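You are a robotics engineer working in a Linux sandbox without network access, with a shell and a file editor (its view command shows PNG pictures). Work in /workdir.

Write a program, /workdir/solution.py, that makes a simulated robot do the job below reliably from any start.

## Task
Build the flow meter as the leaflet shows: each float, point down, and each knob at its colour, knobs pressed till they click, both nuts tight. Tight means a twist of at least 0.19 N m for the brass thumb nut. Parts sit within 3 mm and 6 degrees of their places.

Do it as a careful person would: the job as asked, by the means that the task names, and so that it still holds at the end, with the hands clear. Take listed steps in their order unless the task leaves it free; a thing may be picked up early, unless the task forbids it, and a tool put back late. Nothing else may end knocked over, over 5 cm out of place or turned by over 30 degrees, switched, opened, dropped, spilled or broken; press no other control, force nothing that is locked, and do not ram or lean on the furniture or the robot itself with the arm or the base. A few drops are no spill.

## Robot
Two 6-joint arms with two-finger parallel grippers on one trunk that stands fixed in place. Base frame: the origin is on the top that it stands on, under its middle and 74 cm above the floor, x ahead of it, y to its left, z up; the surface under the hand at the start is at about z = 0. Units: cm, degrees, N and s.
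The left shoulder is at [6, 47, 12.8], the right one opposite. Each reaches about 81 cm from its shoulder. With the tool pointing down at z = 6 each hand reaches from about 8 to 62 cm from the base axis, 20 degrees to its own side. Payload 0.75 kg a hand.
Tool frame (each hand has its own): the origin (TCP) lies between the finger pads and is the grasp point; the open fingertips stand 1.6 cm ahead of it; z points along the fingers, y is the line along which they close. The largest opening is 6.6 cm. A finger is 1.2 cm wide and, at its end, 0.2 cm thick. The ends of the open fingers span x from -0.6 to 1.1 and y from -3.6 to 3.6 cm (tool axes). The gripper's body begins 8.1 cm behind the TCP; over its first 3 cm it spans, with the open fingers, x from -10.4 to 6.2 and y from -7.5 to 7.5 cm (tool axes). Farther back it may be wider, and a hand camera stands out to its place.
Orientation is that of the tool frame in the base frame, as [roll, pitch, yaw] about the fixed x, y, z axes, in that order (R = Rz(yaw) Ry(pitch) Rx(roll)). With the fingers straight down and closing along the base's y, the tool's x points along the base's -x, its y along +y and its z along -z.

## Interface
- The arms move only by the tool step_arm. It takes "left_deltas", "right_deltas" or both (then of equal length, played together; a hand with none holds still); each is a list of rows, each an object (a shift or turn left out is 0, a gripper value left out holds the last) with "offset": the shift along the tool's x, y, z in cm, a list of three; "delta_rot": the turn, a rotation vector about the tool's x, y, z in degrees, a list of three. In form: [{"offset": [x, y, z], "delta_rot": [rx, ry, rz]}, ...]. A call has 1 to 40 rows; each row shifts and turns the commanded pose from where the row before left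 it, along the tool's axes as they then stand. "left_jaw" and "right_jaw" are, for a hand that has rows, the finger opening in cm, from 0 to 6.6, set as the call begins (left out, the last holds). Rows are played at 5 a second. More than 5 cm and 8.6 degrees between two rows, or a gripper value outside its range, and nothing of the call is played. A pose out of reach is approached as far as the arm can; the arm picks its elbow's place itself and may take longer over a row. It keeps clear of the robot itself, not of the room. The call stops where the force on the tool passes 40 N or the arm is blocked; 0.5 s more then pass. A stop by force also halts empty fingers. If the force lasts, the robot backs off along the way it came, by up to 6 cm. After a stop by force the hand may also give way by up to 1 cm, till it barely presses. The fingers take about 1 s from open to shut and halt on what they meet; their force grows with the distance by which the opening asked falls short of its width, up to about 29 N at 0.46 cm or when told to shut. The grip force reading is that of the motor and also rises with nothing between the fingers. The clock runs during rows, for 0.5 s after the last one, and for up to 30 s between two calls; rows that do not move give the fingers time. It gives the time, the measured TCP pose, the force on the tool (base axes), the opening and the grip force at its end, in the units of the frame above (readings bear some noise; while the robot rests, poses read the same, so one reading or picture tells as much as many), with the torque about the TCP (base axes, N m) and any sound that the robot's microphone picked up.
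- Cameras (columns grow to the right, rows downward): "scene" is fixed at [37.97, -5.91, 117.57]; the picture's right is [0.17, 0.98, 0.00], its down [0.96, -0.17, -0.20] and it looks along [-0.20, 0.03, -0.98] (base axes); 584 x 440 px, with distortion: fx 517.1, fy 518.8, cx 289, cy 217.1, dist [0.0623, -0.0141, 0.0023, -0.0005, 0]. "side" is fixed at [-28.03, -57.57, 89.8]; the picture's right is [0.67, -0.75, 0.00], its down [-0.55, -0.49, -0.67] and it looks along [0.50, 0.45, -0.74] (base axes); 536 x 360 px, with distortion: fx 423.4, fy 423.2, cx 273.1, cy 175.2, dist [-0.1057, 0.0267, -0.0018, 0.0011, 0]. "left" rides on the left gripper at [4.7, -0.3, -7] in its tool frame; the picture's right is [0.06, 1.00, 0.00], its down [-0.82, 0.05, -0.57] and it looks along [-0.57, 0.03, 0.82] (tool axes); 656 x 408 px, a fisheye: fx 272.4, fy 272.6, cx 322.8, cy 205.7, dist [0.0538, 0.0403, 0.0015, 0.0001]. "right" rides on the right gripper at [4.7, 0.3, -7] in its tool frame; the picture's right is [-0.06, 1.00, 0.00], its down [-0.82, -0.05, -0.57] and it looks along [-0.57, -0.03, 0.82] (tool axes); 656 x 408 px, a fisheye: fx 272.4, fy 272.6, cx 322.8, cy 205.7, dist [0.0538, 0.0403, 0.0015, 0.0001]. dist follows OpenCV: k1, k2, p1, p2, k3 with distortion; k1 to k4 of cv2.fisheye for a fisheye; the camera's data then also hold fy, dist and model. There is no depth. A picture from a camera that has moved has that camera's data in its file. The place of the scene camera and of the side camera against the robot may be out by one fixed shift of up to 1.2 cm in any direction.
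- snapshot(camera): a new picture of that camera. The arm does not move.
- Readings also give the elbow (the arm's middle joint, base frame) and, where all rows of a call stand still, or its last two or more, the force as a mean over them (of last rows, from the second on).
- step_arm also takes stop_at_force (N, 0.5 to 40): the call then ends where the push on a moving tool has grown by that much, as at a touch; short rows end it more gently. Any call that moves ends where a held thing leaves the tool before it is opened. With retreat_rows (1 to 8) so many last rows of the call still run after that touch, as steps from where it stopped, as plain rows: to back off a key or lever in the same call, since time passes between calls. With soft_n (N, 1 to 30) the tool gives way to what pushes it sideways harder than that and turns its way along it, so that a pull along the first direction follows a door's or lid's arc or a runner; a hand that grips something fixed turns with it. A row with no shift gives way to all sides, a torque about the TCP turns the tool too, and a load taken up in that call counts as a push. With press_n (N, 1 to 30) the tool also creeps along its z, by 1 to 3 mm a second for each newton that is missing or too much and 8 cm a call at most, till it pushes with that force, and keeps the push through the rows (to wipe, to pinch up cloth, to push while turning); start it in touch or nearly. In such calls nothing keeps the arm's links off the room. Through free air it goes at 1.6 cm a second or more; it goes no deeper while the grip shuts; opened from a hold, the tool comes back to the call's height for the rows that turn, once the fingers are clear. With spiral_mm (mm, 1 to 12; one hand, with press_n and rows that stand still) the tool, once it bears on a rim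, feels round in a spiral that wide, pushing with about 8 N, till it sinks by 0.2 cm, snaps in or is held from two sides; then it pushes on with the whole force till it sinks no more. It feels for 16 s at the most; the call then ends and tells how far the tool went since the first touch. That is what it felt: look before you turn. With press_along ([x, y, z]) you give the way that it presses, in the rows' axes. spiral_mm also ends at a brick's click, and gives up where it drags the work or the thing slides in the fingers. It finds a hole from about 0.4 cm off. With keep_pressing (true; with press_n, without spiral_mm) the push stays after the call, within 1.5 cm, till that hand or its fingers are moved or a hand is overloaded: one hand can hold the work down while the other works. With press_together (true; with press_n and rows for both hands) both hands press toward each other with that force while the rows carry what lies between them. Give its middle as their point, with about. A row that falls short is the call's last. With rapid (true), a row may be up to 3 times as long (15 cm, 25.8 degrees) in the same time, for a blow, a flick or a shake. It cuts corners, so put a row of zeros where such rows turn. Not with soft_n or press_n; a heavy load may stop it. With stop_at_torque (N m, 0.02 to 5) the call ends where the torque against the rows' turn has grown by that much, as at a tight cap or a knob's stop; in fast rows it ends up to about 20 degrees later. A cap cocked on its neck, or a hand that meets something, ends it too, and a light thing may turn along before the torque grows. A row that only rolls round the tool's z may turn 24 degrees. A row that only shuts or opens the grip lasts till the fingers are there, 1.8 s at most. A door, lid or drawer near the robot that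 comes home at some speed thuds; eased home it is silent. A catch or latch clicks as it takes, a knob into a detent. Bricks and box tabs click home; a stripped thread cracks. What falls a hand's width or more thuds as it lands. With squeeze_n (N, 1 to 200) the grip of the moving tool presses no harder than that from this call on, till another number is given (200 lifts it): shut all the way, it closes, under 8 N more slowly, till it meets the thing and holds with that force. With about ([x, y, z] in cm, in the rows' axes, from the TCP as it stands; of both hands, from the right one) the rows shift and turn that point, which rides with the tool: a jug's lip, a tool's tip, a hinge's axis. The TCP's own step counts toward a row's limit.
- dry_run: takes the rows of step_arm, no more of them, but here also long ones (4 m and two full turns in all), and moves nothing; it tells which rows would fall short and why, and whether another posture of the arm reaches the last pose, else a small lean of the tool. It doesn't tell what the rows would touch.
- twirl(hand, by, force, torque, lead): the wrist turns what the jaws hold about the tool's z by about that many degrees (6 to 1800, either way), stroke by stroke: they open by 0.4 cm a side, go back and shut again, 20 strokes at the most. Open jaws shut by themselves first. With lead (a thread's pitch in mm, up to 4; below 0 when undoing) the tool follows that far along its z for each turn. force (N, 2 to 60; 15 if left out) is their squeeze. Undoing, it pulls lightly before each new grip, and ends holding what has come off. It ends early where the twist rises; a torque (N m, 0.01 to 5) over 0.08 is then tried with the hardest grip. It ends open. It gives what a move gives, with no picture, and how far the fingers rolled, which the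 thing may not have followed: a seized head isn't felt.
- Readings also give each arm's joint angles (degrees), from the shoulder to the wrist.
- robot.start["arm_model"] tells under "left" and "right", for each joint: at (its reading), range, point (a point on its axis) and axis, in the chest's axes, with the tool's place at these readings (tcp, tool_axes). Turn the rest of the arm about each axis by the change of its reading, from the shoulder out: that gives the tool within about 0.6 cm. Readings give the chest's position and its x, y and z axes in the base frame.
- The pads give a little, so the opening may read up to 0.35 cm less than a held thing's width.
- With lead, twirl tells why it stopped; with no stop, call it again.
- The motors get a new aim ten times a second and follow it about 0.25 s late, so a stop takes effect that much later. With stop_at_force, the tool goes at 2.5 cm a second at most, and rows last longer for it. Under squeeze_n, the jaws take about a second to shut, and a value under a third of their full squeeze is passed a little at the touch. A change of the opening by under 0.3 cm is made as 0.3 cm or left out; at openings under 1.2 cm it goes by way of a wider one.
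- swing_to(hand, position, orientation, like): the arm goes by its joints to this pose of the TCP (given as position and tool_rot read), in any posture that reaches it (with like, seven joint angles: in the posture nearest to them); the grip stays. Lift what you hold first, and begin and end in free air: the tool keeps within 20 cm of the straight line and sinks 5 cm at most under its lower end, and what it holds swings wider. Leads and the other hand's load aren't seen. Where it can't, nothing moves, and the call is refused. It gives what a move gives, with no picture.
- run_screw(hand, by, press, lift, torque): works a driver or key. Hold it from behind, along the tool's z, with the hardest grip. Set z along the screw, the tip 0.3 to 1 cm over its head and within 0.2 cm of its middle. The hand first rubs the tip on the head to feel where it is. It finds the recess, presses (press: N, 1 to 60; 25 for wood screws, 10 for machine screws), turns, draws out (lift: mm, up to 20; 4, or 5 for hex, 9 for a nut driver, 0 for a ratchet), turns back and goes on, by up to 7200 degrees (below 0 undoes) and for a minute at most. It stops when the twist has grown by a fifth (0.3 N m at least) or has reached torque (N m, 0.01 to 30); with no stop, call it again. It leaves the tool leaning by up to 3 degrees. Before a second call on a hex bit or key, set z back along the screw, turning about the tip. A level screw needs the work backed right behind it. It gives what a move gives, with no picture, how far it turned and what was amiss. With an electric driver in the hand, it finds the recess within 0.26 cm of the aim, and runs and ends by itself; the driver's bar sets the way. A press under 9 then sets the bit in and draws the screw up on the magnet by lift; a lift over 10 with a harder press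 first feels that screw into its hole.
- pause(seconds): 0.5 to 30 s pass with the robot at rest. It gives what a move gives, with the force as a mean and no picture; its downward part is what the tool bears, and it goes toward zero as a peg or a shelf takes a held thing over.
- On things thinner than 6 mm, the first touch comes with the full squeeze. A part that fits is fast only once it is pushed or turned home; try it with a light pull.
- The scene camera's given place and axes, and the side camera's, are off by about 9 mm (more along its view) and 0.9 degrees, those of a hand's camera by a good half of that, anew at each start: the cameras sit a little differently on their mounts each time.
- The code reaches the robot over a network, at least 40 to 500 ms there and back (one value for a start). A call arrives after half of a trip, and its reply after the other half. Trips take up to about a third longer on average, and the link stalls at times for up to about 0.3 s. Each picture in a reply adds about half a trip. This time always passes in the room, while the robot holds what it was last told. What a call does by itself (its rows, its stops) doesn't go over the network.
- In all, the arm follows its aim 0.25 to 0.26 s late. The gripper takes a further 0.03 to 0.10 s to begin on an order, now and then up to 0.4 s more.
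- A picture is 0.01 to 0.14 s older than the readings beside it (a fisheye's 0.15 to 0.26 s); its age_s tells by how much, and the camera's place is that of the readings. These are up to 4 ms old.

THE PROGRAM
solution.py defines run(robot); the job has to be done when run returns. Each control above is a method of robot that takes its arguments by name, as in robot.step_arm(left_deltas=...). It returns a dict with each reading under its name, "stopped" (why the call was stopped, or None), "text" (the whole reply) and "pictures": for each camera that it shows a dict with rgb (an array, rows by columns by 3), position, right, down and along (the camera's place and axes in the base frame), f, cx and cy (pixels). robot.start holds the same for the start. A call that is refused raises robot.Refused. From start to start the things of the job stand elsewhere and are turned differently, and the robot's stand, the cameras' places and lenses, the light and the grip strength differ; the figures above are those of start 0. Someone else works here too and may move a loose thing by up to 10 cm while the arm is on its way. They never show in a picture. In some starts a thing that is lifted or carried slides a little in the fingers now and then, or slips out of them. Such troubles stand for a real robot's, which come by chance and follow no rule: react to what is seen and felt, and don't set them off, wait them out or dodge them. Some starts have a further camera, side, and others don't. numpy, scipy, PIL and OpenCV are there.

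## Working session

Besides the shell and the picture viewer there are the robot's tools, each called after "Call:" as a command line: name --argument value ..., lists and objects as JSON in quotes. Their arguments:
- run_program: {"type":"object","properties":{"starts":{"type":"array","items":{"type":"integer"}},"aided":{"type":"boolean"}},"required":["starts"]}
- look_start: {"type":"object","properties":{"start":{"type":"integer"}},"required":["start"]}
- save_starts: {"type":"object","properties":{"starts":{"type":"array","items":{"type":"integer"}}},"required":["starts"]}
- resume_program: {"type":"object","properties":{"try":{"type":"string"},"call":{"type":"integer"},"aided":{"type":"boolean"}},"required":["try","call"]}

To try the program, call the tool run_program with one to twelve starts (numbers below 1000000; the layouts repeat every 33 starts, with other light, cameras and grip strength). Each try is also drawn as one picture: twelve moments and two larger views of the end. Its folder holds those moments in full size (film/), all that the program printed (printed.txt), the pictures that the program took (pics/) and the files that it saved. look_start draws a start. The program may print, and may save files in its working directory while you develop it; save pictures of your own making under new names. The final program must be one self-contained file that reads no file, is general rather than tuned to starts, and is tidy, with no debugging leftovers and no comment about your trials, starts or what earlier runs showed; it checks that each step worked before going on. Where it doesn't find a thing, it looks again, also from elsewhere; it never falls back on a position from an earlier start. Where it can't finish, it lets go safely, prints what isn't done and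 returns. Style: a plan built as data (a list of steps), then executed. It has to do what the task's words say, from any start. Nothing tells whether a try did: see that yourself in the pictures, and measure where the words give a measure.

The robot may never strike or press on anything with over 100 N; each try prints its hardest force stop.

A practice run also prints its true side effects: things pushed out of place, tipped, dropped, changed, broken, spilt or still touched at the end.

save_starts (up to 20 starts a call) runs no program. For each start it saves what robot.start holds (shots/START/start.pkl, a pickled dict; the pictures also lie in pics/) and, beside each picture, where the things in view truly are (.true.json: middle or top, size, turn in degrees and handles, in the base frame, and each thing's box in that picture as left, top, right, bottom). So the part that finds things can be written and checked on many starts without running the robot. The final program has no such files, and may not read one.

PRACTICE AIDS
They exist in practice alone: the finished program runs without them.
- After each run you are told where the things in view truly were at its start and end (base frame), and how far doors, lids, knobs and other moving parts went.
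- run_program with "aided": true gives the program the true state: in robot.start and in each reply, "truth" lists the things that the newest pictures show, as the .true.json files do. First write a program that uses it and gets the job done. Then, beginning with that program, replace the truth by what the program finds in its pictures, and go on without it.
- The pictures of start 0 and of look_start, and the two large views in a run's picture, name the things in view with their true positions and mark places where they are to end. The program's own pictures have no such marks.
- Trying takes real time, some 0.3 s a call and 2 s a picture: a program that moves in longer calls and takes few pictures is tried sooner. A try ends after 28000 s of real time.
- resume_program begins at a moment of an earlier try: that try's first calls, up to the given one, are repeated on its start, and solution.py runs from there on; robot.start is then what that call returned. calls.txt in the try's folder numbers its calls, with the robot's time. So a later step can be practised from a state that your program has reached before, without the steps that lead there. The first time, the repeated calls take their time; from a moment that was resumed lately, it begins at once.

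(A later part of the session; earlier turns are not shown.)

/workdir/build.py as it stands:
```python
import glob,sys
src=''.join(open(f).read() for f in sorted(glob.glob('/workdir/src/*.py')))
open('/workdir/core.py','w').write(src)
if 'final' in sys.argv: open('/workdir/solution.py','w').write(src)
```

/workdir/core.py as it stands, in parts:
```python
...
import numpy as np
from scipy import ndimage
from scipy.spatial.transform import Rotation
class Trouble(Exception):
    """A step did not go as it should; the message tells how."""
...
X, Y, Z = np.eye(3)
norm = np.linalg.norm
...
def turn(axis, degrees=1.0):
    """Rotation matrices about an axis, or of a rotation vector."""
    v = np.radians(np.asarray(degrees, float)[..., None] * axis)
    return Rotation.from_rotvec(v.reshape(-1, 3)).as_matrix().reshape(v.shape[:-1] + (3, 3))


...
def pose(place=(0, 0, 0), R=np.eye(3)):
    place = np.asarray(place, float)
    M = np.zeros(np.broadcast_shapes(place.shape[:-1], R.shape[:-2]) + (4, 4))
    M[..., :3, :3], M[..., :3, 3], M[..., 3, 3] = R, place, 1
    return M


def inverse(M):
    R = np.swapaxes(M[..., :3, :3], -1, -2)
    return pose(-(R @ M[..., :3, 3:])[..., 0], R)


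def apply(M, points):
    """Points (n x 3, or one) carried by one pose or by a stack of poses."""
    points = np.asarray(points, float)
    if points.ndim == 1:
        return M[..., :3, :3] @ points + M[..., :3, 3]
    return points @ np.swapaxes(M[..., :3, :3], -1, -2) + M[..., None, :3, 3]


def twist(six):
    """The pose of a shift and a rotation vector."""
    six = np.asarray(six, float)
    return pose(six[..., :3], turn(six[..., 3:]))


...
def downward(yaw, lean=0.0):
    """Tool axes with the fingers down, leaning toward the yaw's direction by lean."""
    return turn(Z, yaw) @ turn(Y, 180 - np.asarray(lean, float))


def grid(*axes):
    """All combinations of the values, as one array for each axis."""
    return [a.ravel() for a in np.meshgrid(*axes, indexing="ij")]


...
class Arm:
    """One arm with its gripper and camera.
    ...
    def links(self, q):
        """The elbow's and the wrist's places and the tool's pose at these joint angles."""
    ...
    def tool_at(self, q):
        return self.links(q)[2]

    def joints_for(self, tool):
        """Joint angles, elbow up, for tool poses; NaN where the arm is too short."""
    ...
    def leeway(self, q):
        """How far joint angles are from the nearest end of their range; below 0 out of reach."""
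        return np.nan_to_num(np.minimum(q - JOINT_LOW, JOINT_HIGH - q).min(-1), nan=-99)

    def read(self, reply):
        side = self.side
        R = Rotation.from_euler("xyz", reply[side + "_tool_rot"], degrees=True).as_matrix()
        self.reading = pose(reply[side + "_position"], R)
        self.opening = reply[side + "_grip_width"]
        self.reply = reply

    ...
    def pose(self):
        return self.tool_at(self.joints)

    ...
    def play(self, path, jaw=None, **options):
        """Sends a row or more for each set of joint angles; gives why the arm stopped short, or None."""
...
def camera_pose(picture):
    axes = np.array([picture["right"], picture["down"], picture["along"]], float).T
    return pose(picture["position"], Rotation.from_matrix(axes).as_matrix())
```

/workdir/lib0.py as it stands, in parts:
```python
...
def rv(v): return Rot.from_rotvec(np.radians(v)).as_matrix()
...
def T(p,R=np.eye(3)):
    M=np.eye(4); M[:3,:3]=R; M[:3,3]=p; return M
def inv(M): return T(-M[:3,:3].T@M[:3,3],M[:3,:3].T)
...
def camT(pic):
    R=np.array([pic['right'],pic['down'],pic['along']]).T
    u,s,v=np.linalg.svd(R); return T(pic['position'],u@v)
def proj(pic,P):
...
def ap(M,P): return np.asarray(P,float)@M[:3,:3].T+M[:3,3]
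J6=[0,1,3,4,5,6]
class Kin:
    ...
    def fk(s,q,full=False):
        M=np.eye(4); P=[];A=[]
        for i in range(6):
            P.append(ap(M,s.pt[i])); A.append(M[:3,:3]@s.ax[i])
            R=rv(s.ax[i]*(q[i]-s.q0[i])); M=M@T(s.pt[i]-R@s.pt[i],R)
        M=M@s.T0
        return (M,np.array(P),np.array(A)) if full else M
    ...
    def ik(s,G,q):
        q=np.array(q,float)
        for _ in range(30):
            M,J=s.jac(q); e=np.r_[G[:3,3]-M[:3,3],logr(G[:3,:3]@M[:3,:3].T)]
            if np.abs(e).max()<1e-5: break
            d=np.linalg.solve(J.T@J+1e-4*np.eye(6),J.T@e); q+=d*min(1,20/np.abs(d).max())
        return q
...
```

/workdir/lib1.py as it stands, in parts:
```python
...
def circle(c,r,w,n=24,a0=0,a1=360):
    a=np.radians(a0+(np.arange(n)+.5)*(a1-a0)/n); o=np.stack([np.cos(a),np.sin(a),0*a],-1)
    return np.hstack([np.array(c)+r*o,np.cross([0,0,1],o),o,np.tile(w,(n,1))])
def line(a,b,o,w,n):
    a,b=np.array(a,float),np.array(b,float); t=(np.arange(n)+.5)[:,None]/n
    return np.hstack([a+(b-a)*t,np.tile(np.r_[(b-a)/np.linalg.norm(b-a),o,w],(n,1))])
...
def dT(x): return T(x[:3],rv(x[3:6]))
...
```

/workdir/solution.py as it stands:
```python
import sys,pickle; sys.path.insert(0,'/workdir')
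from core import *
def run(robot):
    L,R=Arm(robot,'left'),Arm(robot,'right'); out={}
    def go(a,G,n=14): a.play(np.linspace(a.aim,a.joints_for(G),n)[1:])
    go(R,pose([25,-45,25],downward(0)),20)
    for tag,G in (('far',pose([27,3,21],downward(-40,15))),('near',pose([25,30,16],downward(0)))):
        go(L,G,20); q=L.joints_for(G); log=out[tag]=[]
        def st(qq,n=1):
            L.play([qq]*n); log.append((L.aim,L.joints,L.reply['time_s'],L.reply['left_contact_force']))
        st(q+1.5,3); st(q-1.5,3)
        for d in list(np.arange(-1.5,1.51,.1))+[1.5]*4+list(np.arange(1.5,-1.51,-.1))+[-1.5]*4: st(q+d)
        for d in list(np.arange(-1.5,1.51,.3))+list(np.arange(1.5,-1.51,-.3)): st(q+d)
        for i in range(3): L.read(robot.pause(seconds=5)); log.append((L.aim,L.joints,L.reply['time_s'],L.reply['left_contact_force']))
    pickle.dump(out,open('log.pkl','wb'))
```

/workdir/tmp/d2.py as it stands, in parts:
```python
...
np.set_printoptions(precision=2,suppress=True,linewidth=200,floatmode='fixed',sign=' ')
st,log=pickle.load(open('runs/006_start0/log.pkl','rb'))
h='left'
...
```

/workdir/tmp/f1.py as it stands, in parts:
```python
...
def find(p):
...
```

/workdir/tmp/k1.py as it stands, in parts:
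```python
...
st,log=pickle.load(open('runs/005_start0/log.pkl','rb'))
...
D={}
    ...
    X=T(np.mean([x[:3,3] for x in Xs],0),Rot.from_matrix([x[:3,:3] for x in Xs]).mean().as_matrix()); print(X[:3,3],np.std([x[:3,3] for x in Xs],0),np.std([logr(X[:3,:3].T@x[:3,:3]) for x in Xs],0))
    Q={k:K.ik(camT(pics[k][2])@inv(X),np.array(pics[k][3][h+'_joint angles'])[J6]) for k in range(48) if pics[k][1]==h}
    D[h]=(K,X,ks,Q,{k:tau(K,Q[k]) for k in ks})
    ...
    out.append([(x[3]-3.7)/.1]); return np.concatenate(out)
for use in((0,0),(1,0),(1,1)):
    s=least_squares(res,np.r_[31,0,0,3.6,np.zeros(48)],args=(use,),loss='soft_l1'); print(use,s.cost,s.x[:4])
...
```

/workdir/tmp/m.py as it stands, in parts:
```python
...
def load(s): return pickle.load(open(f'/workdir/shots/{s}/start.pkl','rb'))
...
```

```bash
cd /workdir && python3 -c "import matplotlib; print(matplotlib.__version__)"; cat > tmp/plot.py <<'EOF'
import numpy as np, cv2
def plot(series,W=520,H=300,title='',xl=None,yl=None):
    im=np.full((H,W,3),255,np.uint8); xs=np.concatenate([s[0] for s in series]); ys=np.concatenate([s[1] for s in series])
    x0,x1=xl or (xs.min(),xs.max()); y0,y1=yl or (ys.min(),ys.max())
    f=lambda x,y:(int(35+(x-x0)/(x1-x0+1e-9)*(W-45)),int(H-18-(y-y0)/(y1-y0+1e-9)*(H-38)))
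    for v in np.linspace(y0,y1,7): cv2.line(im,f(x0,v),f(x1,v),(225,)*3); cv2.putText(im,'%.2f'%v,(0,f(x0,v)[1]),0,.33,(0,0,0))
    for v in np.linspace(x0,x1,7): cv2.line(im,f(v,y0),f(v,y1),(225,)*3); cv2.putText(im,'%.2f'%v,(f(v,y0)[0]-14,H-3),0,.33,(0,0,0))
    for s,c in zip(series,[(200,0,0),(0,0,220),(0,150,0),(200,0,200),(0,140,200),(90,90,90)]*9):
        p=[f(a,b) for a,b in zip(*s)]
        for a,b in zip(p,p[1:]): cv2.line(im,a,b,c,1,cv2.LINE_AA)
        for a in p: cv2.circle(im,a,2,c,-1)
    cv2.putText(im,title,(40,13),0,.45,(0,0,0)); return im
def sheet(ims,cols,out):
    ims=list(ims); H=max(i.shape[0] for i in ims); W=max(i.shape[1] for i in ims)
    ims=[cv2.copyMakeBorder(i,0,H-i.shape[0],0,W-i.shape[1],0) for i in ims]
    while len(ims)%cols: ims.append(np.zeros_like(ims[0]))
    cv2.imwrite(out,np.vstack([np.hstack(ims[i:i+cols]) for i in range(0,len(ims),cols)]))
EOF
python3 -c "
import sys,pickle; sys.path.insert(0,'tmp')
from plot import *
np.set_printoptions(precision=2,suppress=True)
o=pickle.load(open('runs/009_start1/log.pkl','rb')); ims=[]
for t,l in o.items():
    A=np.array([x[0] for x in l]); Q=np.array([x[1] for x in l]); q=A[0]-1.5; print(q); print(Q[-4:]-Q[-4])
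    for j in range(6): ims.append(plot([(A[1:72,j]-q[j],Q[1:72,j]-q[j]),(A[72:,j]-q[j],Q[72:,j]-q[j])],W=420,title=f'{t} joint {j}',yl=(-1.5,1.5)))
sheet(ims,4,'tmp/a.png')"
```

```text
[-67.29  16.12  73.18   6.98  77.39 -28.02]
[[ 0.    0.    0.    0.    0.    0.  ]
 [-0.05 -0.09 -0.32 -0.03  0.05  0.02]
 [-0.1  -0.13 -0.52 -0.    0.08 -0.01]
 [-0.14 -0.29 -0.48  0.04 -0.01 -0.13]]
[-41.84 -18.15 121.99  -0.    76.16 -41.84]
[[ 0.    0.    0.    0.    0.    0.  ]
 [-0.05 -0.22 -0.1  -0.15 -0.25 -0.1 ]
 [-0.12 -0.25 -0.24 -0.08 -0.29 -0.19]
 [-0.14 -0.32 -0.27 -0.09 -0.33 -0.19]]Traceback (most recent call last):
  File "<string>", line 1, in <module>
    import matplotlib; print(matplotlib.__version__)
    ^^^^^^^^^^^^^^^^^
ModuleNotFoundError: No module named 'matplotlib'
```

View /workdir/tmp/a.png

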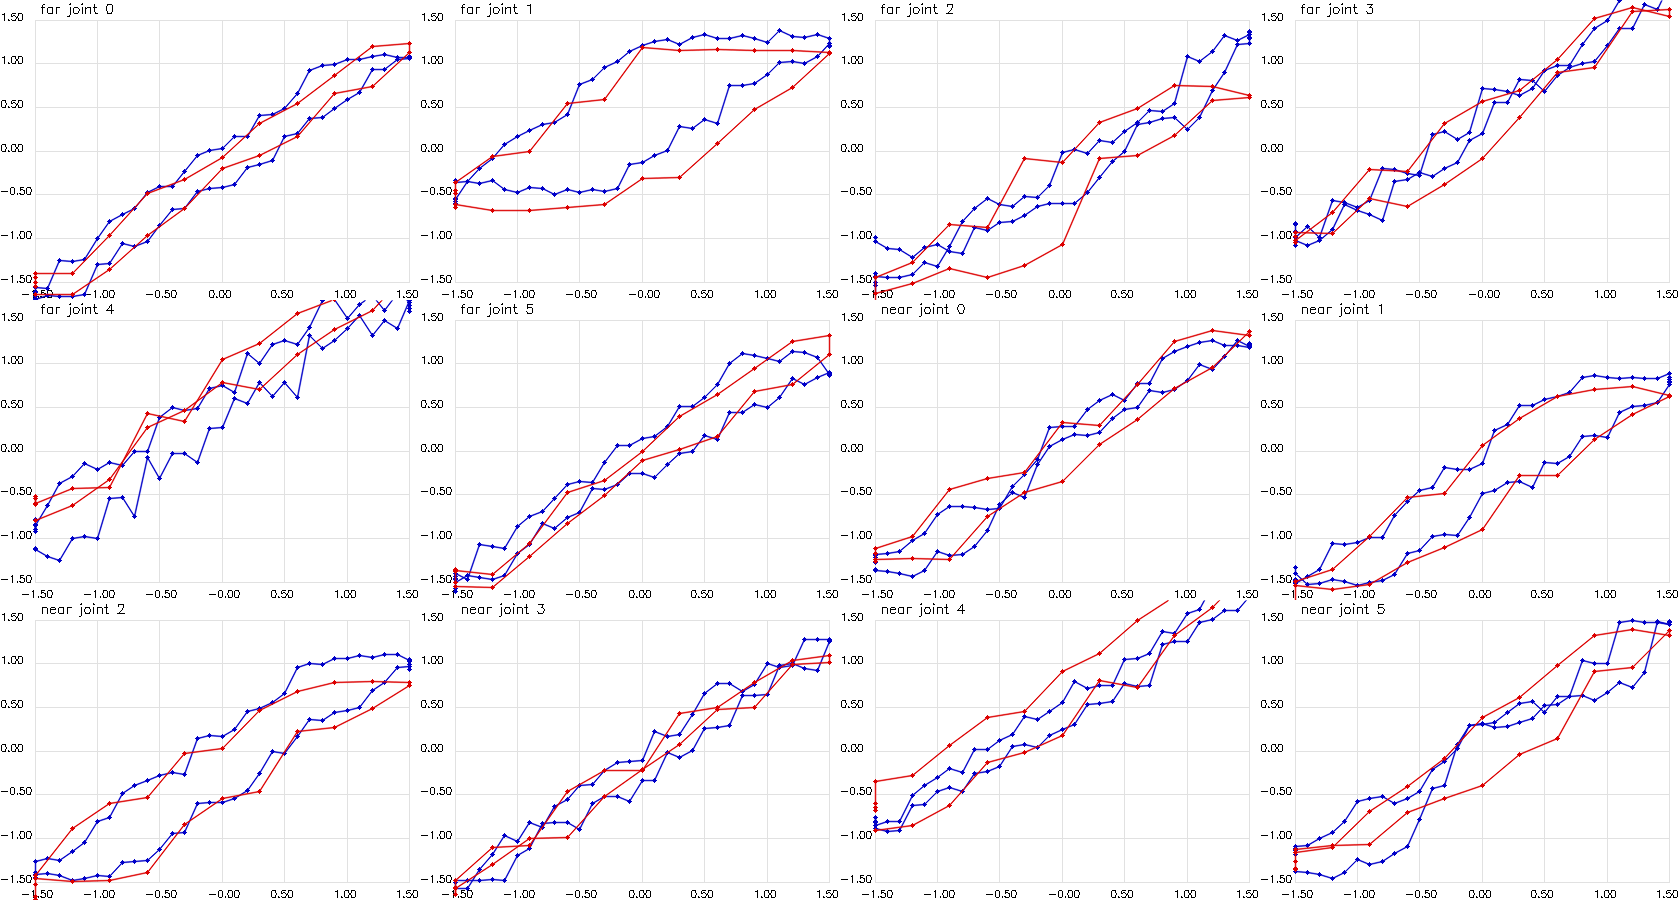

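```bash
cd /workdir
cat > tmp/cal0.py <<'EOF'
import sys; sys.path.insert(0,'/workdir')
exec(open('tmp/k1.py').read().split('for use in')[0])
s=least_squares(res,np.r_[31,0,0,3.6,np.zeros(48)],args=((0,0),),loss='soft_l1'); print(s.x[:4])
st6,log6=pickle.load(open('runs/006_start0/log.pkl','rb')); out=[]
for l in log6:
    if l[0]!='pic': continue
    h=l[1]; i=list(D).index(h); K,X=D[h][:2]; y=s.x[4+24*i:28+24*i]
    q=K.ik(camT(l[2])@inv(X),np.array(l[3][h+'_joint angles'])[J6])
    out.append((l[2],K.fk(q+y[:6])@X@dT(y[6:12]),X@dT(y[6:12]),l[3][h+'_grip_width']))
pickle.dump(out,open('tmp/v6.pkl','wb'))
EOF
python3 tmp/cal0.py; cat > tmp/o1.py <<'EOF'
import sys; sys.path.insert(0,'/workdir'); sys.path.insert(0,'tmp')
from lib1 import *
from plot import sheet
V=pickle.load(open('tmp/v6.pkl','rb'))
def orth(k,M,xr,yr,s=30):
    xs=np.arange(*xr,1/s); ys=np.arange(*yr,1/s)
    P=np.stack(np.meshgrid(xs,ys,[0],indexing='ij'),-1)[:,:,0]; uv=proj(V[k][0],ap(inv(V[k][1])@M,P)).astype(np.float32)
    im=cv2.remap(V[k][0]['rgb'][...,::-1],uv[...,0],uv[...,1],cv2.INTER_CUBIC)
    for x in range(int(np.ceil(xr[0])),int(xr[1])+1):
        for y in range(int(np.ceil(yr[0])),int(yr[1])+1): cv2.circle(im,(round((y-yr[0])*s),round((x-xr[0])*s)),2 if x%5==0 and y%5==0 else 1,(255,0,255),-1)
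    return im
if __name__=='__main__':
  A=T([42.8,25.6,2.4],rv([0,0,3])); B=T([38.2,-28.25,2.4],rv([0,0,-19]))
  sheet([orth(14,A,(-10,5),(-12,12)),orth(15,A,(-10,5),(-12,12)),orth(25,B,(-7,8),(-12,12)),orth(26,B,(-7,8),(-12,12))],2,'tmp/a.png')
EOF
python3 tmp/o1.py
```

```text
[ 4.73 -0.32 -6.95] [0.03 0.02 0.02] [0.04 0.03 0.02]
[ 4.8   0.21 -6.91] [0.06 0.06 0.02] [0.03 0.02 0.02]
[32.5  -0.19 -0.28  3.26]
```

View /workdir/tmp/a.png

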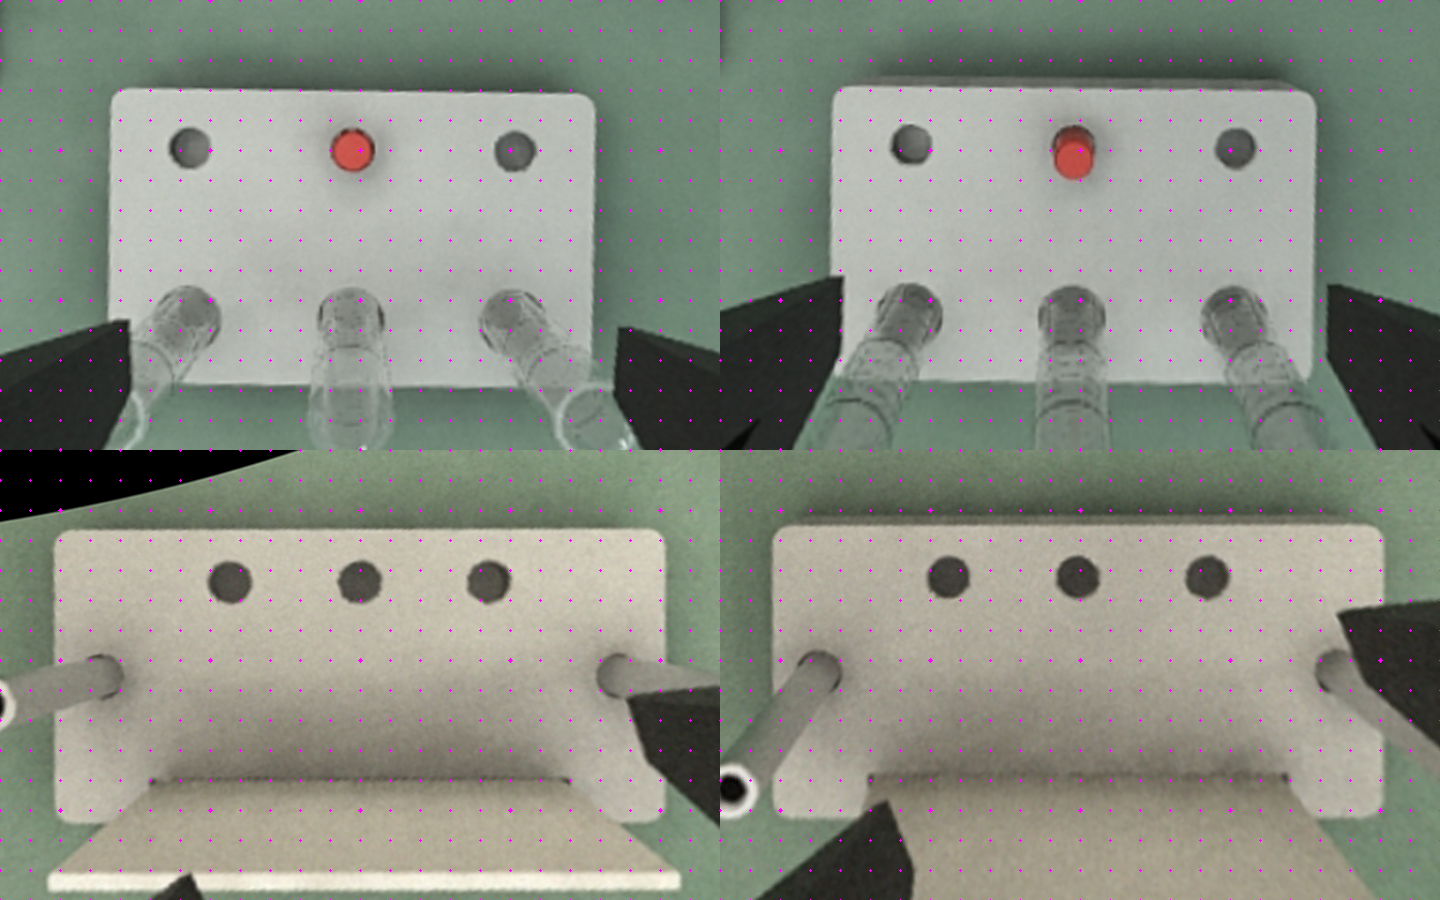

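```bash
cd /workdir && cat > tmp/o2.py <<'EOF'
import sys; sys.path.insert(0,'/workdir'); sys.path.insert(0,'tmp')
from lib1 import *
from plot import sheet
def orth(p,z,xr,yr,s):
    xs=np.arange(*xr,1/s); ys=np.arange(*yr,1/s)
    P=np.stack(np.meshgrid(xs,ys,[z],indexing='ij'),-1)[:,:,0]; Pc=ap(inv(camT(p)),P); uv=proj(p,Pc).astype(np.float32); uv[np.hypot(Pc[...,0],Pc[...,1])>Pc[...,2]]=-9
    im=cv2.remap(p['rgb'][...,::-1],uv[...,0],uv[...,1],cv2.INTER_CUBIC)
    for x in range(-20,80,10):
        for y in range(-70,71,10): cv2.circle(im,(round((y-yr[0])*s),round((x-xr[0])*s)),3 if x%50==0 and y%50==0 else 1,(255,0,255),-1)
    return im
ims=[]
for s in (0,2,5,9,13,17,21,26,31):
    d=pickle.load(open(f'shots/{s}/start.pkl','rb')); ims.append(orth(d['pictures']['scene'],0,(-18,70),(-68,68),4.2))
sheet(ims,3,'tmp/a.png')
EOF
python3 tmp/o2.py
```

```text
(no output)
```

View /workdir/tmp/a.png

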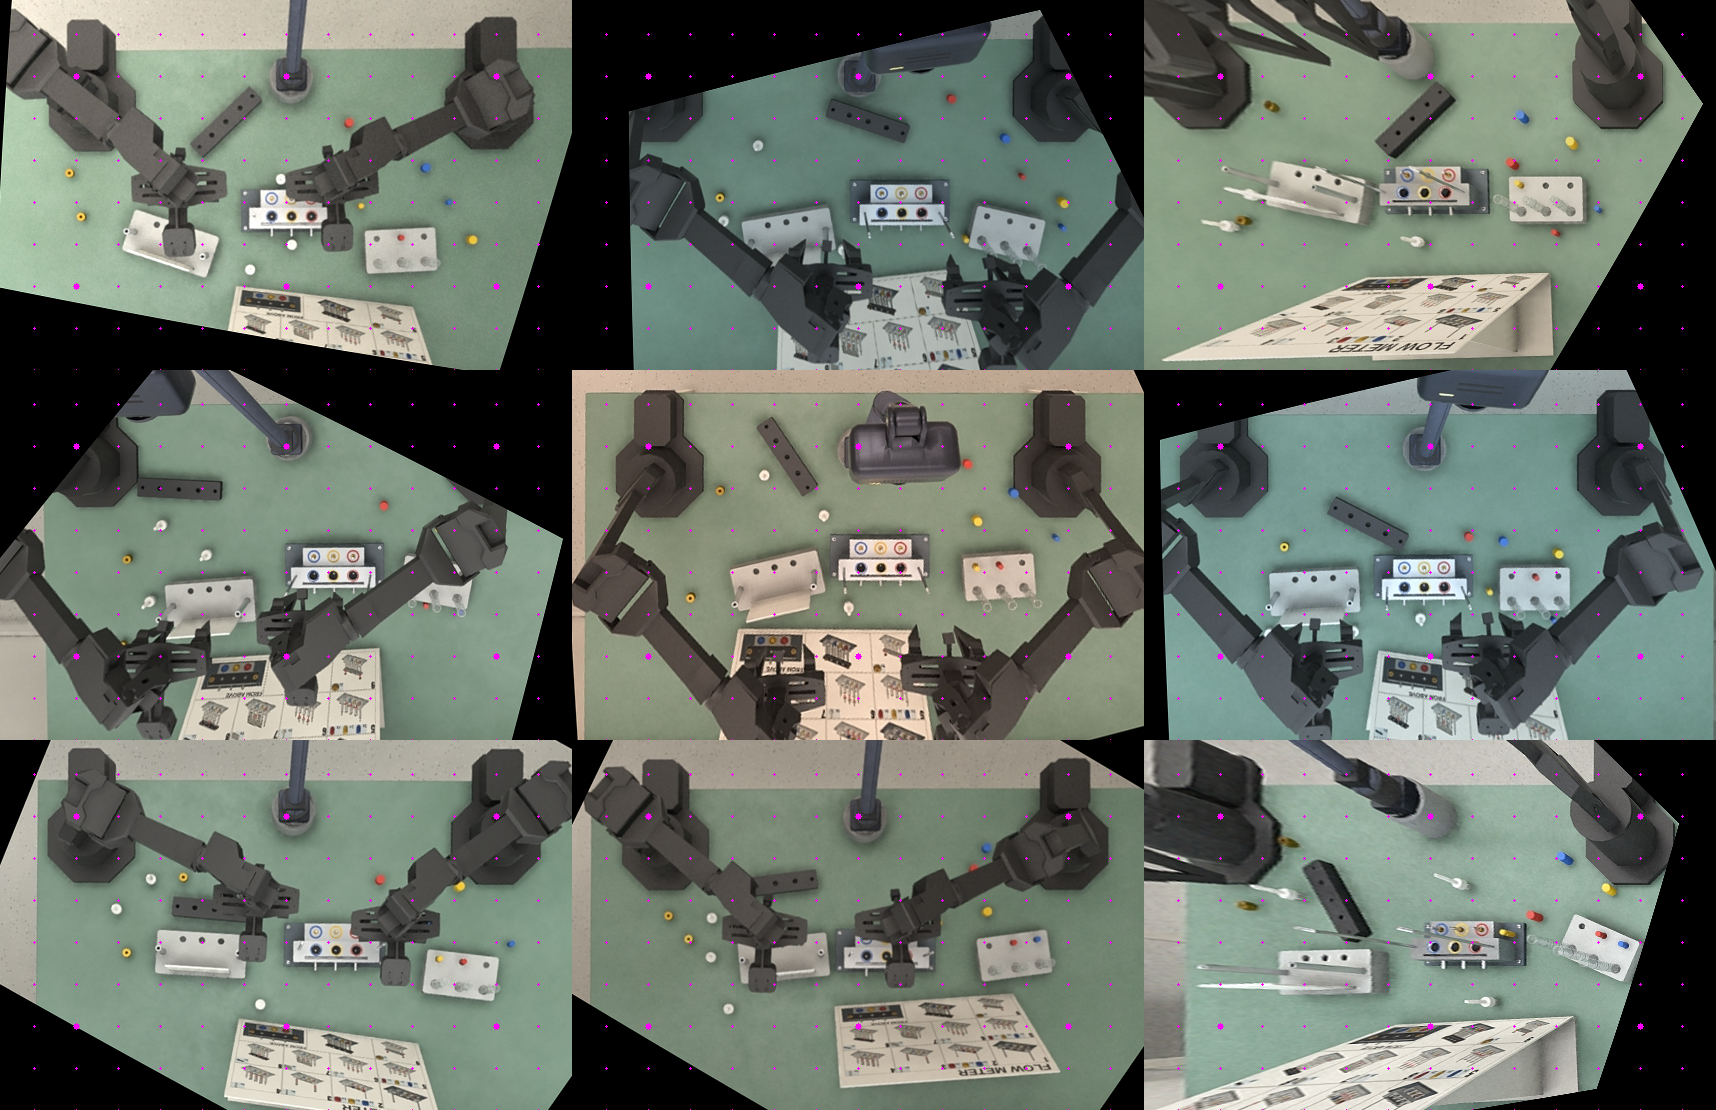

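```bash
cd /workdir && python3 -c "
from core import *
import pickle
np.set_printoptions(precision=0,suppress=True,linewidth=220)
t=pickle.load(open('tmp/allt.pkl','rb')); B=pickle.load(open('tmp/bases.pkl','rb'))
class R: pass
for s in range(33):
    r=R(); r.start=pickle.load(open(f'shots/{s}/start.pkl','rb')); a=Arm(r,'left'); b=Arm(r,'right')
    P=[x for x in (t[s].values() if isinstance(t[s],dict) else t[s])]
    d=[(min(norm(np.array(x['centre'][:2])-k.shoulder[:2]) for k in (a,b)),x['name'].split()[-1]) for x in P]
    e=[(norm(x['centre'][:2]),x['name'].split()[-1]) for x in P]
    print(s,a.shoulder.round(1).tolist(),b.shoulder[:2],a.reading[:3,3],b.reading[:3,3],a.joints,B[s],'%.0f %s'%min(d),'%.0f %s'%min(e))
"
```

```text
0 [6.0, 47.0, 12.8] [  6. -47.] [28.  5. 28.] [ 29. -21.  30.] [-62.  29.  38.  -0. 114. -61.] [31.  0. -3.] 21 knob 17 knob
1 [6.0, 47.0, 12.8] [  6. -47.] [30. 19. 28.] [27. -9. 28.] [-50.   3.  76.  -0. 101. -49.] [33. 10.  0.] 19 knob 18 knob
2 [6.0, 47.0, 12.8] [  6. -47.] [30. 18. 28.] [28. -8. 28.] [-50.   5.  74.   0. 102. -50.] [32. 10.  1.] 15 knob 11 bar
3 [6.0, 47.0, 12.8] [  6. -47.] [28.  7. 28.] [ 31. -18.  28.] [-61.  25.  45.  -0. 111. -61.] [31. -0.  0.] 14 stopper 16 knob
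4 [6.0, 47.0, 12.8] [  6. -47.] [40. 47. 27.] [ 29. -21.  28.] [ 0. -3. 86. -0. 99.  0.] [32.  2. -3.] 23 bar 15 knob
5 [6.0, 47.0, 12.8] [  6. -47.] [27. 23. 34.] [28. -5. 28.] [-49.  -5.  75.   0. 111. -49.] [31.  3.  0.] 17 knob 15 bar
6 [6.0, 47.0, 12.8] [  6. -47.] [40. 47. 29.] [ 25. -37.  30.] [ -0.  -2.  80.   0. 104.  -0.] [33. -6.  0.] 21 stopper 11 stopper
7 [6.0, 47.0, 12.8] [  6. -47.] [30. 19. 28.] [29. -3. 27.] [-50.   4.  75.  -0. 102. -49.] [32. 11.  1.] 21 float 14 stopper
8 [6.0, 47.0, 12.8] [  6. -47.] [40. 47. 27.] [ 39. -42.  28.] [-0. -3. 85. -0. 99. -0.] [23.  2.  0.] 17 stopper 15 stopper
9 [6.0, 47.0, 12.8] [  6. -47.] [27. 10. 28.] [ 33. -13.  28.] [-60.  17.  57.  -0. 107. -60.] [32. 10.  0.] 19 knob 27 knob
10 [6.0, 47.0, 12.8] [  6. -47.] [30. 19. 28.] [28. -7. 28.] [-50.   3.  77.  -0. 101. -49.] [28. 14.  2.] 15 knob 20 bar
11 [6.0, 47.0, 12.8] [  6. -47.] [33. 13. 28.] [ 32. -14.  28.] [-52.  18.  56.  -0. 107. -51.] [31.  9.  2.] 18 knob 15 stopper
12 [6.0, 47.0, 12.8] [  6. -47.] [28.  8. 28.] [ 31. -17.  28.] [-61.  23.  49.  -0. 110. -61.] [32.  9. -2.] 14 knob 19 stopper
13 [6.0, 47.0, 12.8] [  6. -47.] [27. 11. 30.] [ 32. -15.  28.] [-60.  14.  56.  -0. 110. -60.] [28.  5. -1.] 11 knob 17 bar
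14 [6.0, 47.0, 12.8] [  6. -47.] [33. 13. 28.] [ 26. -13.  31.] [-52.  17.  57.   0. 107. -51.] [33.  1.  1.] 24 stopper 20 knob
15 [6.0, 47.0, 12.8] [  6. -47.] [34. 29. 28.] [28. -4. 28.] [-32.  -3.  84.   0. 100. -32.] [31. 10. -3.] 13 knob 22 knob
16 [6.0, 47.0, 12.8] [  6. -47.] [29. 21. 28.] [ 30. -47.  32.] [-49.  -0.  81.   0. 101. -49.] [27. 10. -2.] 13 knob 9 stopper
17 [6.0, 47.0, 12.8] [  6. -47.] [28.  7. 28.] [ 29. -20.  28.] [-61.  24.  47.  -0. 111. -61.] [32. -0. -1.] 24 knob 22 bar
18 [6.0, 47.0, 12.8] [  6. -47.] [27. 11. 31.] [28. -8. 28.] [-60.  16.  52.  -0. 113. -60.] [31.  9.  1.] 16 knob 26 bar
19 [6.0, 47.0, 12.8] [  6. -47.] [30. 19. 28.] [28. -5. 28.] [-50.   3.  77.   0. 101. -49.] [32. 10.  0.] 13 knob 17 stopper
20 [6.0, 47.0, 12.8] [  6. -47.] [32. 15. 28.] [ 31. -16.  28.] [-51.  13.  64.  -0. 105. -51.] [22.  4.  0.] 21 float 10 stopper
21 [6.0, 47.0, 12.8] [  6. -47.] [31. 17. 28.] [27. -9. 28.] [-50.   8.  70.   0. 103. -50.] [31.  9.  2.] 14 knob 25 knob
22 [6.0, 47.0, 12.8] [  6. -47.] [40. 47. 27.] [ 33. -25.  28.] [-0. -3. 86.  0. 99.  0.] [32.  2.  0.] 14 stopper 26 knob
23 [6.0, 47.0, 12.8] [  6. -47.] [40. 47. 27.] [ 30. -42.  28.] [-0. -3. 85.  0. 99. -0.] [31. -8.  2.] 27 bar 8 knob
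24 [6.0, 47.0, 12.8] [  6. -47.] [30. 19. 30.] [ 30. -47.  32.] [-50.   4.  70.  -0. 107. -49.] [32.  9.  0.] 19 knob 11 stopper
25 [6.0, 47.0, 12.8] [  6. -47.] [27. 10. 28.] [ 33. -13.  28.] [-60.  16.  60.  -0. 106. -60.] [33.  8.  0.] 13 knob 20 bar
26 [6.0, 47.0, 12.8] [  6. -47.] [29.  4. 28.] [ 29. -20.  28.] [-62.  40.  17.   0. 123. -62.] [32.  6.  2.] 18 knob 26 bar
27 [6.0, 47.0, 12.8] [  6. -47.] [28.  8. 28.] [ 30. -18.  28.] [-61.  22.  50.   0. 109. -61.] [27. -1.  0.] 19 knob 19 knob
28 [6.0, 47.0, 12.8] [  6. -47.] [28.  5. 28.] [ 27. -23.  31.] [-62.  32.  34.  -0. 116. -62.] [32. -1. -2.] 16 stopper 17 stopper
29 [6.0, 47.0, 12.8] [  6. -47.] [29. 30. 33.] [ 30. -47.  32.] [-36. -10.  81.   0. 110. -36.] [30. 14. -2.] 16 knob 14 stopper
30 [6.0, 47.0, 12.8] [  6. -47.] [30. 47. 32.] [ 29. -30.  36.] [ -0. -19.  91.  -0. 109.  -0.] [33. -3. -2.] 21 knob 17 knob
31 [6.0, 47.0, 12.8] [  6. -47.] [31. 17. 28.] [28. -8. 28.] [-50.   8.  70.  -0. 103. -50.] [31. 11.  3.] 13 knob 18 stopper
32 [6.0, 47.0, 12.8] [  6. -47.] [33. 13. 28.] [ 33. -14.  28.] [-52.  17.  57.  -0. 107. -51.] [32. 10.  0.] 20 float 17 stopper
```

```bash
cd /workdir && cat > src/30_space.py <<'EOF'


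# ---------------------------------------------------------------- free space

def block(x0, x1, y0, y1, z0, z1, corner=0.0):
    """A solid as its middle, its half sizes and the radius of its upright corners."""
    return [(x0 + x1) / 2, (y0 + y1) / 2, (z0 + z1) / 2, (x1 - x0) / 2, (y1 - y0) / 2, (z1 - z0) / 2, corner]


def post(x, y, radius, z0, z1):
    return block(x - radius, x + radius, y - radius, y + radius, z0, z1, radius)


class Solids:
    """Solids at their poses, given as pairs of a pose and a list of solids."""

    def __init__(self, groups):
        listed = [(where, solid) for where, solids in groups for solid in solids]
        sizes = np.array([solid for _, solid in listed], np.float32).reshape(-1, 7)
        frames = np.array([where for where, _ in listed]).reshape(-1, 4, 4) @ pose(sizes[:, :3])
        self.into, self.half, self.corner = inverse(frames).astype(np.float32), sizes[:, 3:6], sizes[:, 6]
        extent = (np.abs(frames[:, :3, :3]) @ self.half[..., None])[..., 0]
        self.low, self.high = frames[:, :3, 3] - extent, frames[:, :3, 3] + extent

    def distance(self, points, limit):
        """From each point to the nearest solid: below 0 inside one, and the limit at most."""
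        P = np.ascontiguousarray(points.reshape(-1, 3).T, np.float32)
        nearest = np.full(P.shape[1], limit, np.float32)
        near = ((self.low - limit < P.max(1)) & (self.high + limit > P.min(1))).all(1)
        for k in np.flatnonzero(near):
            x, y, z = np.abs(self.into[k, :3, :3] @ P + self.into[k, :3, 3:]) - self.half[k, :, None]
            side = outside(x + self.corner[k], y + self.corner[k]) - self.corner[k]
            np.minimum(nearest, outside(side, z), out=nearest)
        return nearest.reshape(points.shape[:-1])


def outside(a, b):
    return np.sqrt(np.maximum(a, 0)**2 + np.maximum(b, 0)**2) + np.minimum(np.maximum(a, b), 0)


FINGERTIP = 1.6


def finger_section(z):
    """A finger at this z of the tool: its half width, its inner face's setback and its outer face."""
    back = FINGERTIP - z
    return np.minimum(0.55 + 0.26 * back, 2.5), 0.035 * back, np.minimum(0.2 + 0.29 * back, 2.7)


def finger_balls():
    balls = []
    for z in (1.48, 1.2, 0.85, 0.4, -0.15, -0.8, -1.6, -2.6, -3.8, -5.2, -6.8):
        half, inner, outer = finger_section(z)
        radius = (outer - inner) / 2
        count = int(np.clip(np.ceil(half / radius), 2, 5))
        balls += [(x, inner + radius, z, radius) for x in np.linspace(radius - half, half - radius, count)]
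    return np.array(balls)


FINGER_BALLS = finger_balls()
BODY_BALLS = np.array(
    [(x, y, -9.9, 2.0) for x in (-2.3, 0.8) for y in (-6, -3, 0, 3, 6)]
    + [(4.7, y, -8.4, 2.0) for y in (-0.8, 0.8)]
    + [(x, y, z, 2.4) for x, z in ((-5.5, -12.5), (-8.8, -11.3), (-9.0, -14)) for y in (-1.2, 1.2)]
    + [(0, 0, z, 3.8) for z in (-13.5, -17, -20.5)])


def hand_balls(opening):
    """Balls (x, y, z, radius) in the tool's frame that fill the gripper."""
    finger = FINGER_BALLS + [0, opening / 2, 0, 0]
    return np.vstack([finger, finger * [1, -1, 1, 1], BODY_BALLS])


def arm_balls(arm, q, balls):
    """The middles and radii of the tool's balls, and of some along the arm, at these joint angles."""
    elbow, wrist, tool = arm.links(q)
    along = np.array([0.0, 0.2, 0.4, 0.6, 0.8])[:, None]
    forearm = elbow[..., None, :] + along * (wrist - elbow)[..., None, :]
    middles = np.concatenate([apply(tool, balls[:, :3]), forearm], -2)
    return middles, np.append(balls[:, 3], [5.0, 4.5, 4.0, 3.5, 3.5])


class Space:
    """The room that one arm has among solids, with these balls riding on its tool."""

    WEIGHTS = np.array([1.0, 1.0, 0.7, 0.4, 0.45, 0.25])

    def __init__(self, arm, solids, balls):
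        self.arm, self.solids, self.balls = arm, solids, balls

    def clearance(self, q):
        """The smallest gap at each set of joint angles, up to 3 cm; far below 0 out of reach."""
        q = np.asarray(q)
        gaps = np.full(q.shape[:-1], -9.0)
        valid = np.isfinite(q).all(-1)
        if valid.any():
            middles, radii = arm_balls(self.arm, q[valid], self.balls)
            gaps[valid] = np.minimum((self.solids.distance(middles, 8.0) - radii).min(-1), 3.0)
        return gaps

    def passable(self, a, b, margin):
        count = int(norm((b - a) * self.WEIGHTS) / 1.2) + 2
        return self.clearance(np.linspace(a, b, count)).min() >= margin

    def route(self, start, goal, margin=1.8):
        """Joint angles that lead from start to goal with this gap, where the ends leave as much."""
        margin = min(margin, self.clearance([start, goal]).min() - 0.25)
        if self.passable(start, goal, margin):
            return [goal]
        chance = np.random.default_rng(0)
        for spread in (8, 16, 30):
            along = np.clip(chance.uniform(-0.2, 1.2, (300, 1)), 0, 1)
            nodes = start + along * (goal - start) + chance.normal(0, spread, (300, 6))
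            nodes = nodes[self.arm.leeway(nodes) > 0]
            nodes = np.vstack([start, goal, nodes[self.clearance(nodes) > margin + 0.7][:90]])
            lengths = norm((nodes[:, None] - nodes) * self.WEIGHTS, axis=-1) + 3
            free = set()
            for _ in range(250):
                came_from = dijkstra(lengths, indices=1, return_predecessors=True)[1]
                if came_from[0] < 0:
                    break
                way = [0]
                while way[-1] != 1:
                    way.append(came_from[way[-1]])
                for a, b in zip(way, way[1:]):
                    if (a, b) not in free and not self.passable(nodes[a], nodes[b], margin):
                        lengths[a, b] = lengths[b, a] = 0
                        break
                    free.add((a, b))
                else:
                    return list(nodes[way[1:]])
        raise Trouble(f"the {self.arm.side} arm finds no free way")
EOF
sed -i 's/^from scipy import ndimage/from scipy import ndimage\nfrom scipy.optimize import least_squares\nfrom scipy.sparse.csgraph import dijkstra/' src/10_geometry.py
cat > src/25_view.py <<'EOF'


# ---------------------------------------------------------------- pictures

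class View:
    """One picture, with the arm that carried the camera, if any."""

    def __init__(self, picture, arm=None):
        self.lens, self.arm = picture, arm
        self.rgb = picture["rgb"]
        self.given = camera_pose(picture)
        if arm:
            self.read_joints = arm.joints_for(self.given @ inverse(arm.given_mount))
            self.opening = arm.opening

    @property
    def tool(self):
        return self.arm.tool_at(self.read_joints + self.arm.offsets)

    @property
    def camera(self):
        return self.tool @ self.arm.mount if self.arm else self.given

    def pixels(self, points):
        """Where points, given in the camera's frame, lie in the picture."""
        x, y, z = np.moveaxis(points, -1, 0)
        k = self.lens["dist"]
        if self.lens["model"] == "fisheye":
            r = np.hypot(x, y) + 1e-9
            t = np.arctan2(r, z)
            scale = t * np.polyval([*k[3::-1], 1], t * t) / r
            a, b = x * scale, y * scale
        else:
            x, y = np.clip(x / np.maximum(z, 1e-3), -1.2, 1.2), np.clip(y / np.maximum(z, 1e-3), -1.2, 1.2)
            r2 = x * x + y * y
            scale = np.polyval([k[4], k[1], k[0], 1], r2)
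            a = x * scale + 2 * k[2] * x * y + k[3] * (r2 + 2 * x * x)
            b = y * scale + 2 * k[3] * x * y + k[2] * (r2 + 2 * y * y)
        return np.stack([self.lens["f"] * a + self.lens["cx"], self.lens["fy"] * b + self.lens["cy"]], -1)

    def project(self, points):
        return self.pixels(apply(inverse(self.camera), points))

    def within(self, uv, border=4):
        """Whether pixels lie in the picture and, for a fisheye, in its lit circle."""
        height, width = self.rgb.shape[:2]
        u, v = np.moveaxis(uv, -1, 0)
        inside = (u > border) & (u < width - 1 - border) & (v > border) & (v < height - 1 - border)
        if self.lens["model"] == "fisheye":
            inside &= np.hypot(u - self.lens["cx"], v - self.lens["cy"]) < 1.12 * self.lens["f"]
        return inside

    def behind_fingers(self, points, margin):
        """Whether the arm's own fingers hide points given in the camera's frame."""
        far = norm(points, axis=-1, keepdims=True)
        steps = np.minimum(np.arange(2.0, 13.0, 0.2), far - 0.15)
        x, y, z = np.moveaxis(apply(self.arm.mount, (points / far)[..., None, :] * steps[..., None]), -1, 0)
        half, inner, outer = finger_section(z)
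        y = np.abs(y) - self.opening / 2
        return ((z < FINGERTIP + margin) & (np.abs(x) < half + margin)
                & (y > inner - margin) & (y < outer + margin)).any(-1)


def sample(image, uv, how=cv2.INTER_LINEAR):
    """The image's values at pixels of any shape."""
    rows = uv.astype(np.float32).reshape(-1, uv.shape[-2], 2)
    values = cv2.remap(image, rows, None, how, borderMode=cv2.BORDER_REPLICATE)
    return values.reshape(uv.shape[:-1] + image.shape[2:])
EOF
cat > devlib.py <<'EOF'
"""dev only: records all robot calls so that a run can be looked into afterwards"""
import pickle, traceback, sys, time, numpy as np
class Recorder:
    def __init__(s,robot):
        s._r=robot; s.start=robot.start; s.Refused=robot.Refused; s.n=0; s._f=open('calls.pkl','wb'); pickle.dump(robot.start,s._f); s.last=robot.start
    def __getattr__(s,name):
        def call(**kw):
            s.n+=1
            try: r=getattr(s._r,name)(**kw)
            except s.Refused as e: pickle.dump((name,kw,str(e)),s._f); s._f.flush(); raise
            pickle.dump((name,kw,r),s._f); s._f.flush(); s.last=r; return r
        return call
    def __reduce__(s): return (type(None),())
def load(path):
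    f=open(path+'/calls.pkl','rb'); st=pickle.load(f); out=[]
    while True:
        try: out.append(pickle.load(f))
        except (EOFError,pickle.UnpicklingError): return st,out
class Replay:
    class Refused(Exception): pass
    class End(BaseException): pass
    def __init__(s,path,stop=None): s.start,s.calls=load(path); s.n=0; s.stop=stop or len(s.calls); s.last=s.start
    def __getattr__(s,name):
        def call(**kw):
            if s.n>=s.stop: raise s.End()
            nm,k,r=s.calls[s.n]; s.n+=1
            if nm!=name: raise s.End(f'diverged at {s.n}: {name} for {nm}')
            if isinstance(r,str): raise s.Refused(r)
            s.last=r; return r
        return call
    def __reduce__(s): return (type(None),())
def guarded(f,*a):
    try: return f(*a)
    except Exception:
        t=traceback.format_exc(); open('error.txt','w').write(t); print('CRASH',' | '.join(l.strip() for l in t.splitlines()[-7:] if not set(l.strip())<=set('^~ ')))
EOF
python3 build.py; cat > tmp/gather.py <<'EOF'
import sys,pickle; sys.path.insert(0,'/workdir')
from core import *
from devlib import *
FIX=[block(-60,120,-120,120,-20,0),post(0,0,5.8,0,7),post(0,0,3.8,0,20),post(0,0,2.6,0,90)]+[s for y in(47,-47) for s in(post(6,y,11.2,0,2.5),post(6,y,6.5,0,17),block(-14,0,y-5.5,y+5.5,0,8))]
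UNK=[(pose(),FIX+[block(12,60,-40,40,0,16.5)]),(pose((43,0,0),turn(Y,20)),[block(0,10,-35,40,0,36)])]
def go(a,b,q):
    m,r=arm_balls(b,b.joints,BODY_BALLS); other=[post(c[0],c[1],k,c[2]-k,c[2]+k) for c,k in zip(m,r)]+[post(*b.pose[:2,3],4,b.pose[2,3]-2,b.pose[2,3]+8)]
    sp=Space(a,Solids(UNK+[(pose(),other)]),hand_balls(6.6))
    if q is None: return sp
    if sp.clearance([q])[0]<1.5 or a.leeway(q)<0: return False
    w=sp.route(a.aim,q); why=a.play(w+[q]*2)
    if why: print(why)
    return True
def main(robot):
    sys.path.insert(0,'/workdir/tmp'); import f1
    L,R=Arm(robot,'left'),Arm(robot,'right')
    def polar(a,w,r,z,lean=0): w*=a.outward; return a.joints_for(pose([6+r*np.cos(np.radians(w)),a.shoulder[1]+r*np.sin(np.radians(w)),z],downward(w,lean)))
    best=max(f1.find(p) for p in robot.start['pictures'].values())
    first=sorted([(L,R),(R,L)],key=lambda ab:-abs(ab[0].pose[1,3]))
    for a,b in first: go(a,b,polar(a,10,24,26))
    for a,b in((L,R),(R,L)):
        for w,r in((-5,22),(-5,36),(-35,36),(-35,22),(-65,22),(-60,38),(-85,33),(-95,22)):
            if go(a,b,polar(a,w,r,23)): robot.snapshot(camera=a.side)
            else: print('skip',a.side,w,r)
        M=np.array([best[1]-1.5,best[2],3.5])
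        yaw,lean,d=grid(np.arange(-150,151,15.),np.arange(-20,41,10.),[23,27.])
        Rr=downward(yaw,lean); at=np.array([4.7,0,-7])+d[:,None]*[-.21,0,.98]
        G=pose(M-(Rr@at[...,None])[...,0],Rr); Q=a.joints_for(G); ok=a.leeway(Q)>2; Q=Q[ok]; Q=Q[go(a,b,None).clearance(Q)>2]; Q=Q[np.abs(Q[:,3])<45]
        W=np.array([2,1,1,1,1,.4]); ch=[Q[np.argmin(norm((Q-np.median(Q,0))*W,axis=1))]]
        for i in range(7): ch.append(Q[np.argmax(np.min([norm((Q-c)*W,axis=1) for c in ch],0))])
        for q in sorted(ch,key=lambda q:q[5]):
            if go(a,b,q): robot.snapshot(camera=a.side)
        go(a,b,polar(a,10,24,26))
    for c in ('scene','side'):
        if c in robot.start['pictures']: robot.snapshot(camera=c)
def run(robot): guarded(main,Recorder(robot))
EOF
cp tmp/gather.py solution.py; python3 - <<'EOF'
import sys,pickle,time; sys.path.insert(0,'/workdir/tmp'); sys.path.insert(0,'/workdir')
import gather
from core import *
class Fake:
    Refused=Exception
    def __init__(s,k): s.start=pickle.load(open(f'shots/{k}/start.pkl','rb')); s.r=dict(s.start); s.n=0; s.p=0
    def step_arm(s,**kw):
        for h in('left','right'):
            if h+'_deltas' in kw:
                M=pose(s.r[h+'_position'],Rotation.from_euler('xyz',s.r[h+'_tool_rot'],degrees=True).as_matrix())
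                for r in kw[h+'_deltas']: M=M@twist(r['offset']+r['delta_rot']); s.n+=1
                s.r[h+'_position']=M[:3,3]; s.r[h+'_tool_rot']=Rotation.from_matrix(M[:3,:3]).as_euler('xyz',degrees=True)
        return dict(s.r)
    def snapshot(s,camera): s.p+=1
for k in (0,3,4,10,13,16,23,26,28):
    f=Fake(k); t=time.time(); gather.main(f); print(k,f.n,f.p,round(time.time()-t,1))
EOF
```

```text
0 437 34 1.1
3 443 34 1.0
4 428 34 0.8
10 438 34 1.0
13 434 34 0.8
16 429 34 0.9
23 422 34 0.9
26 433 34 1.0
28 442 34 0.9
```

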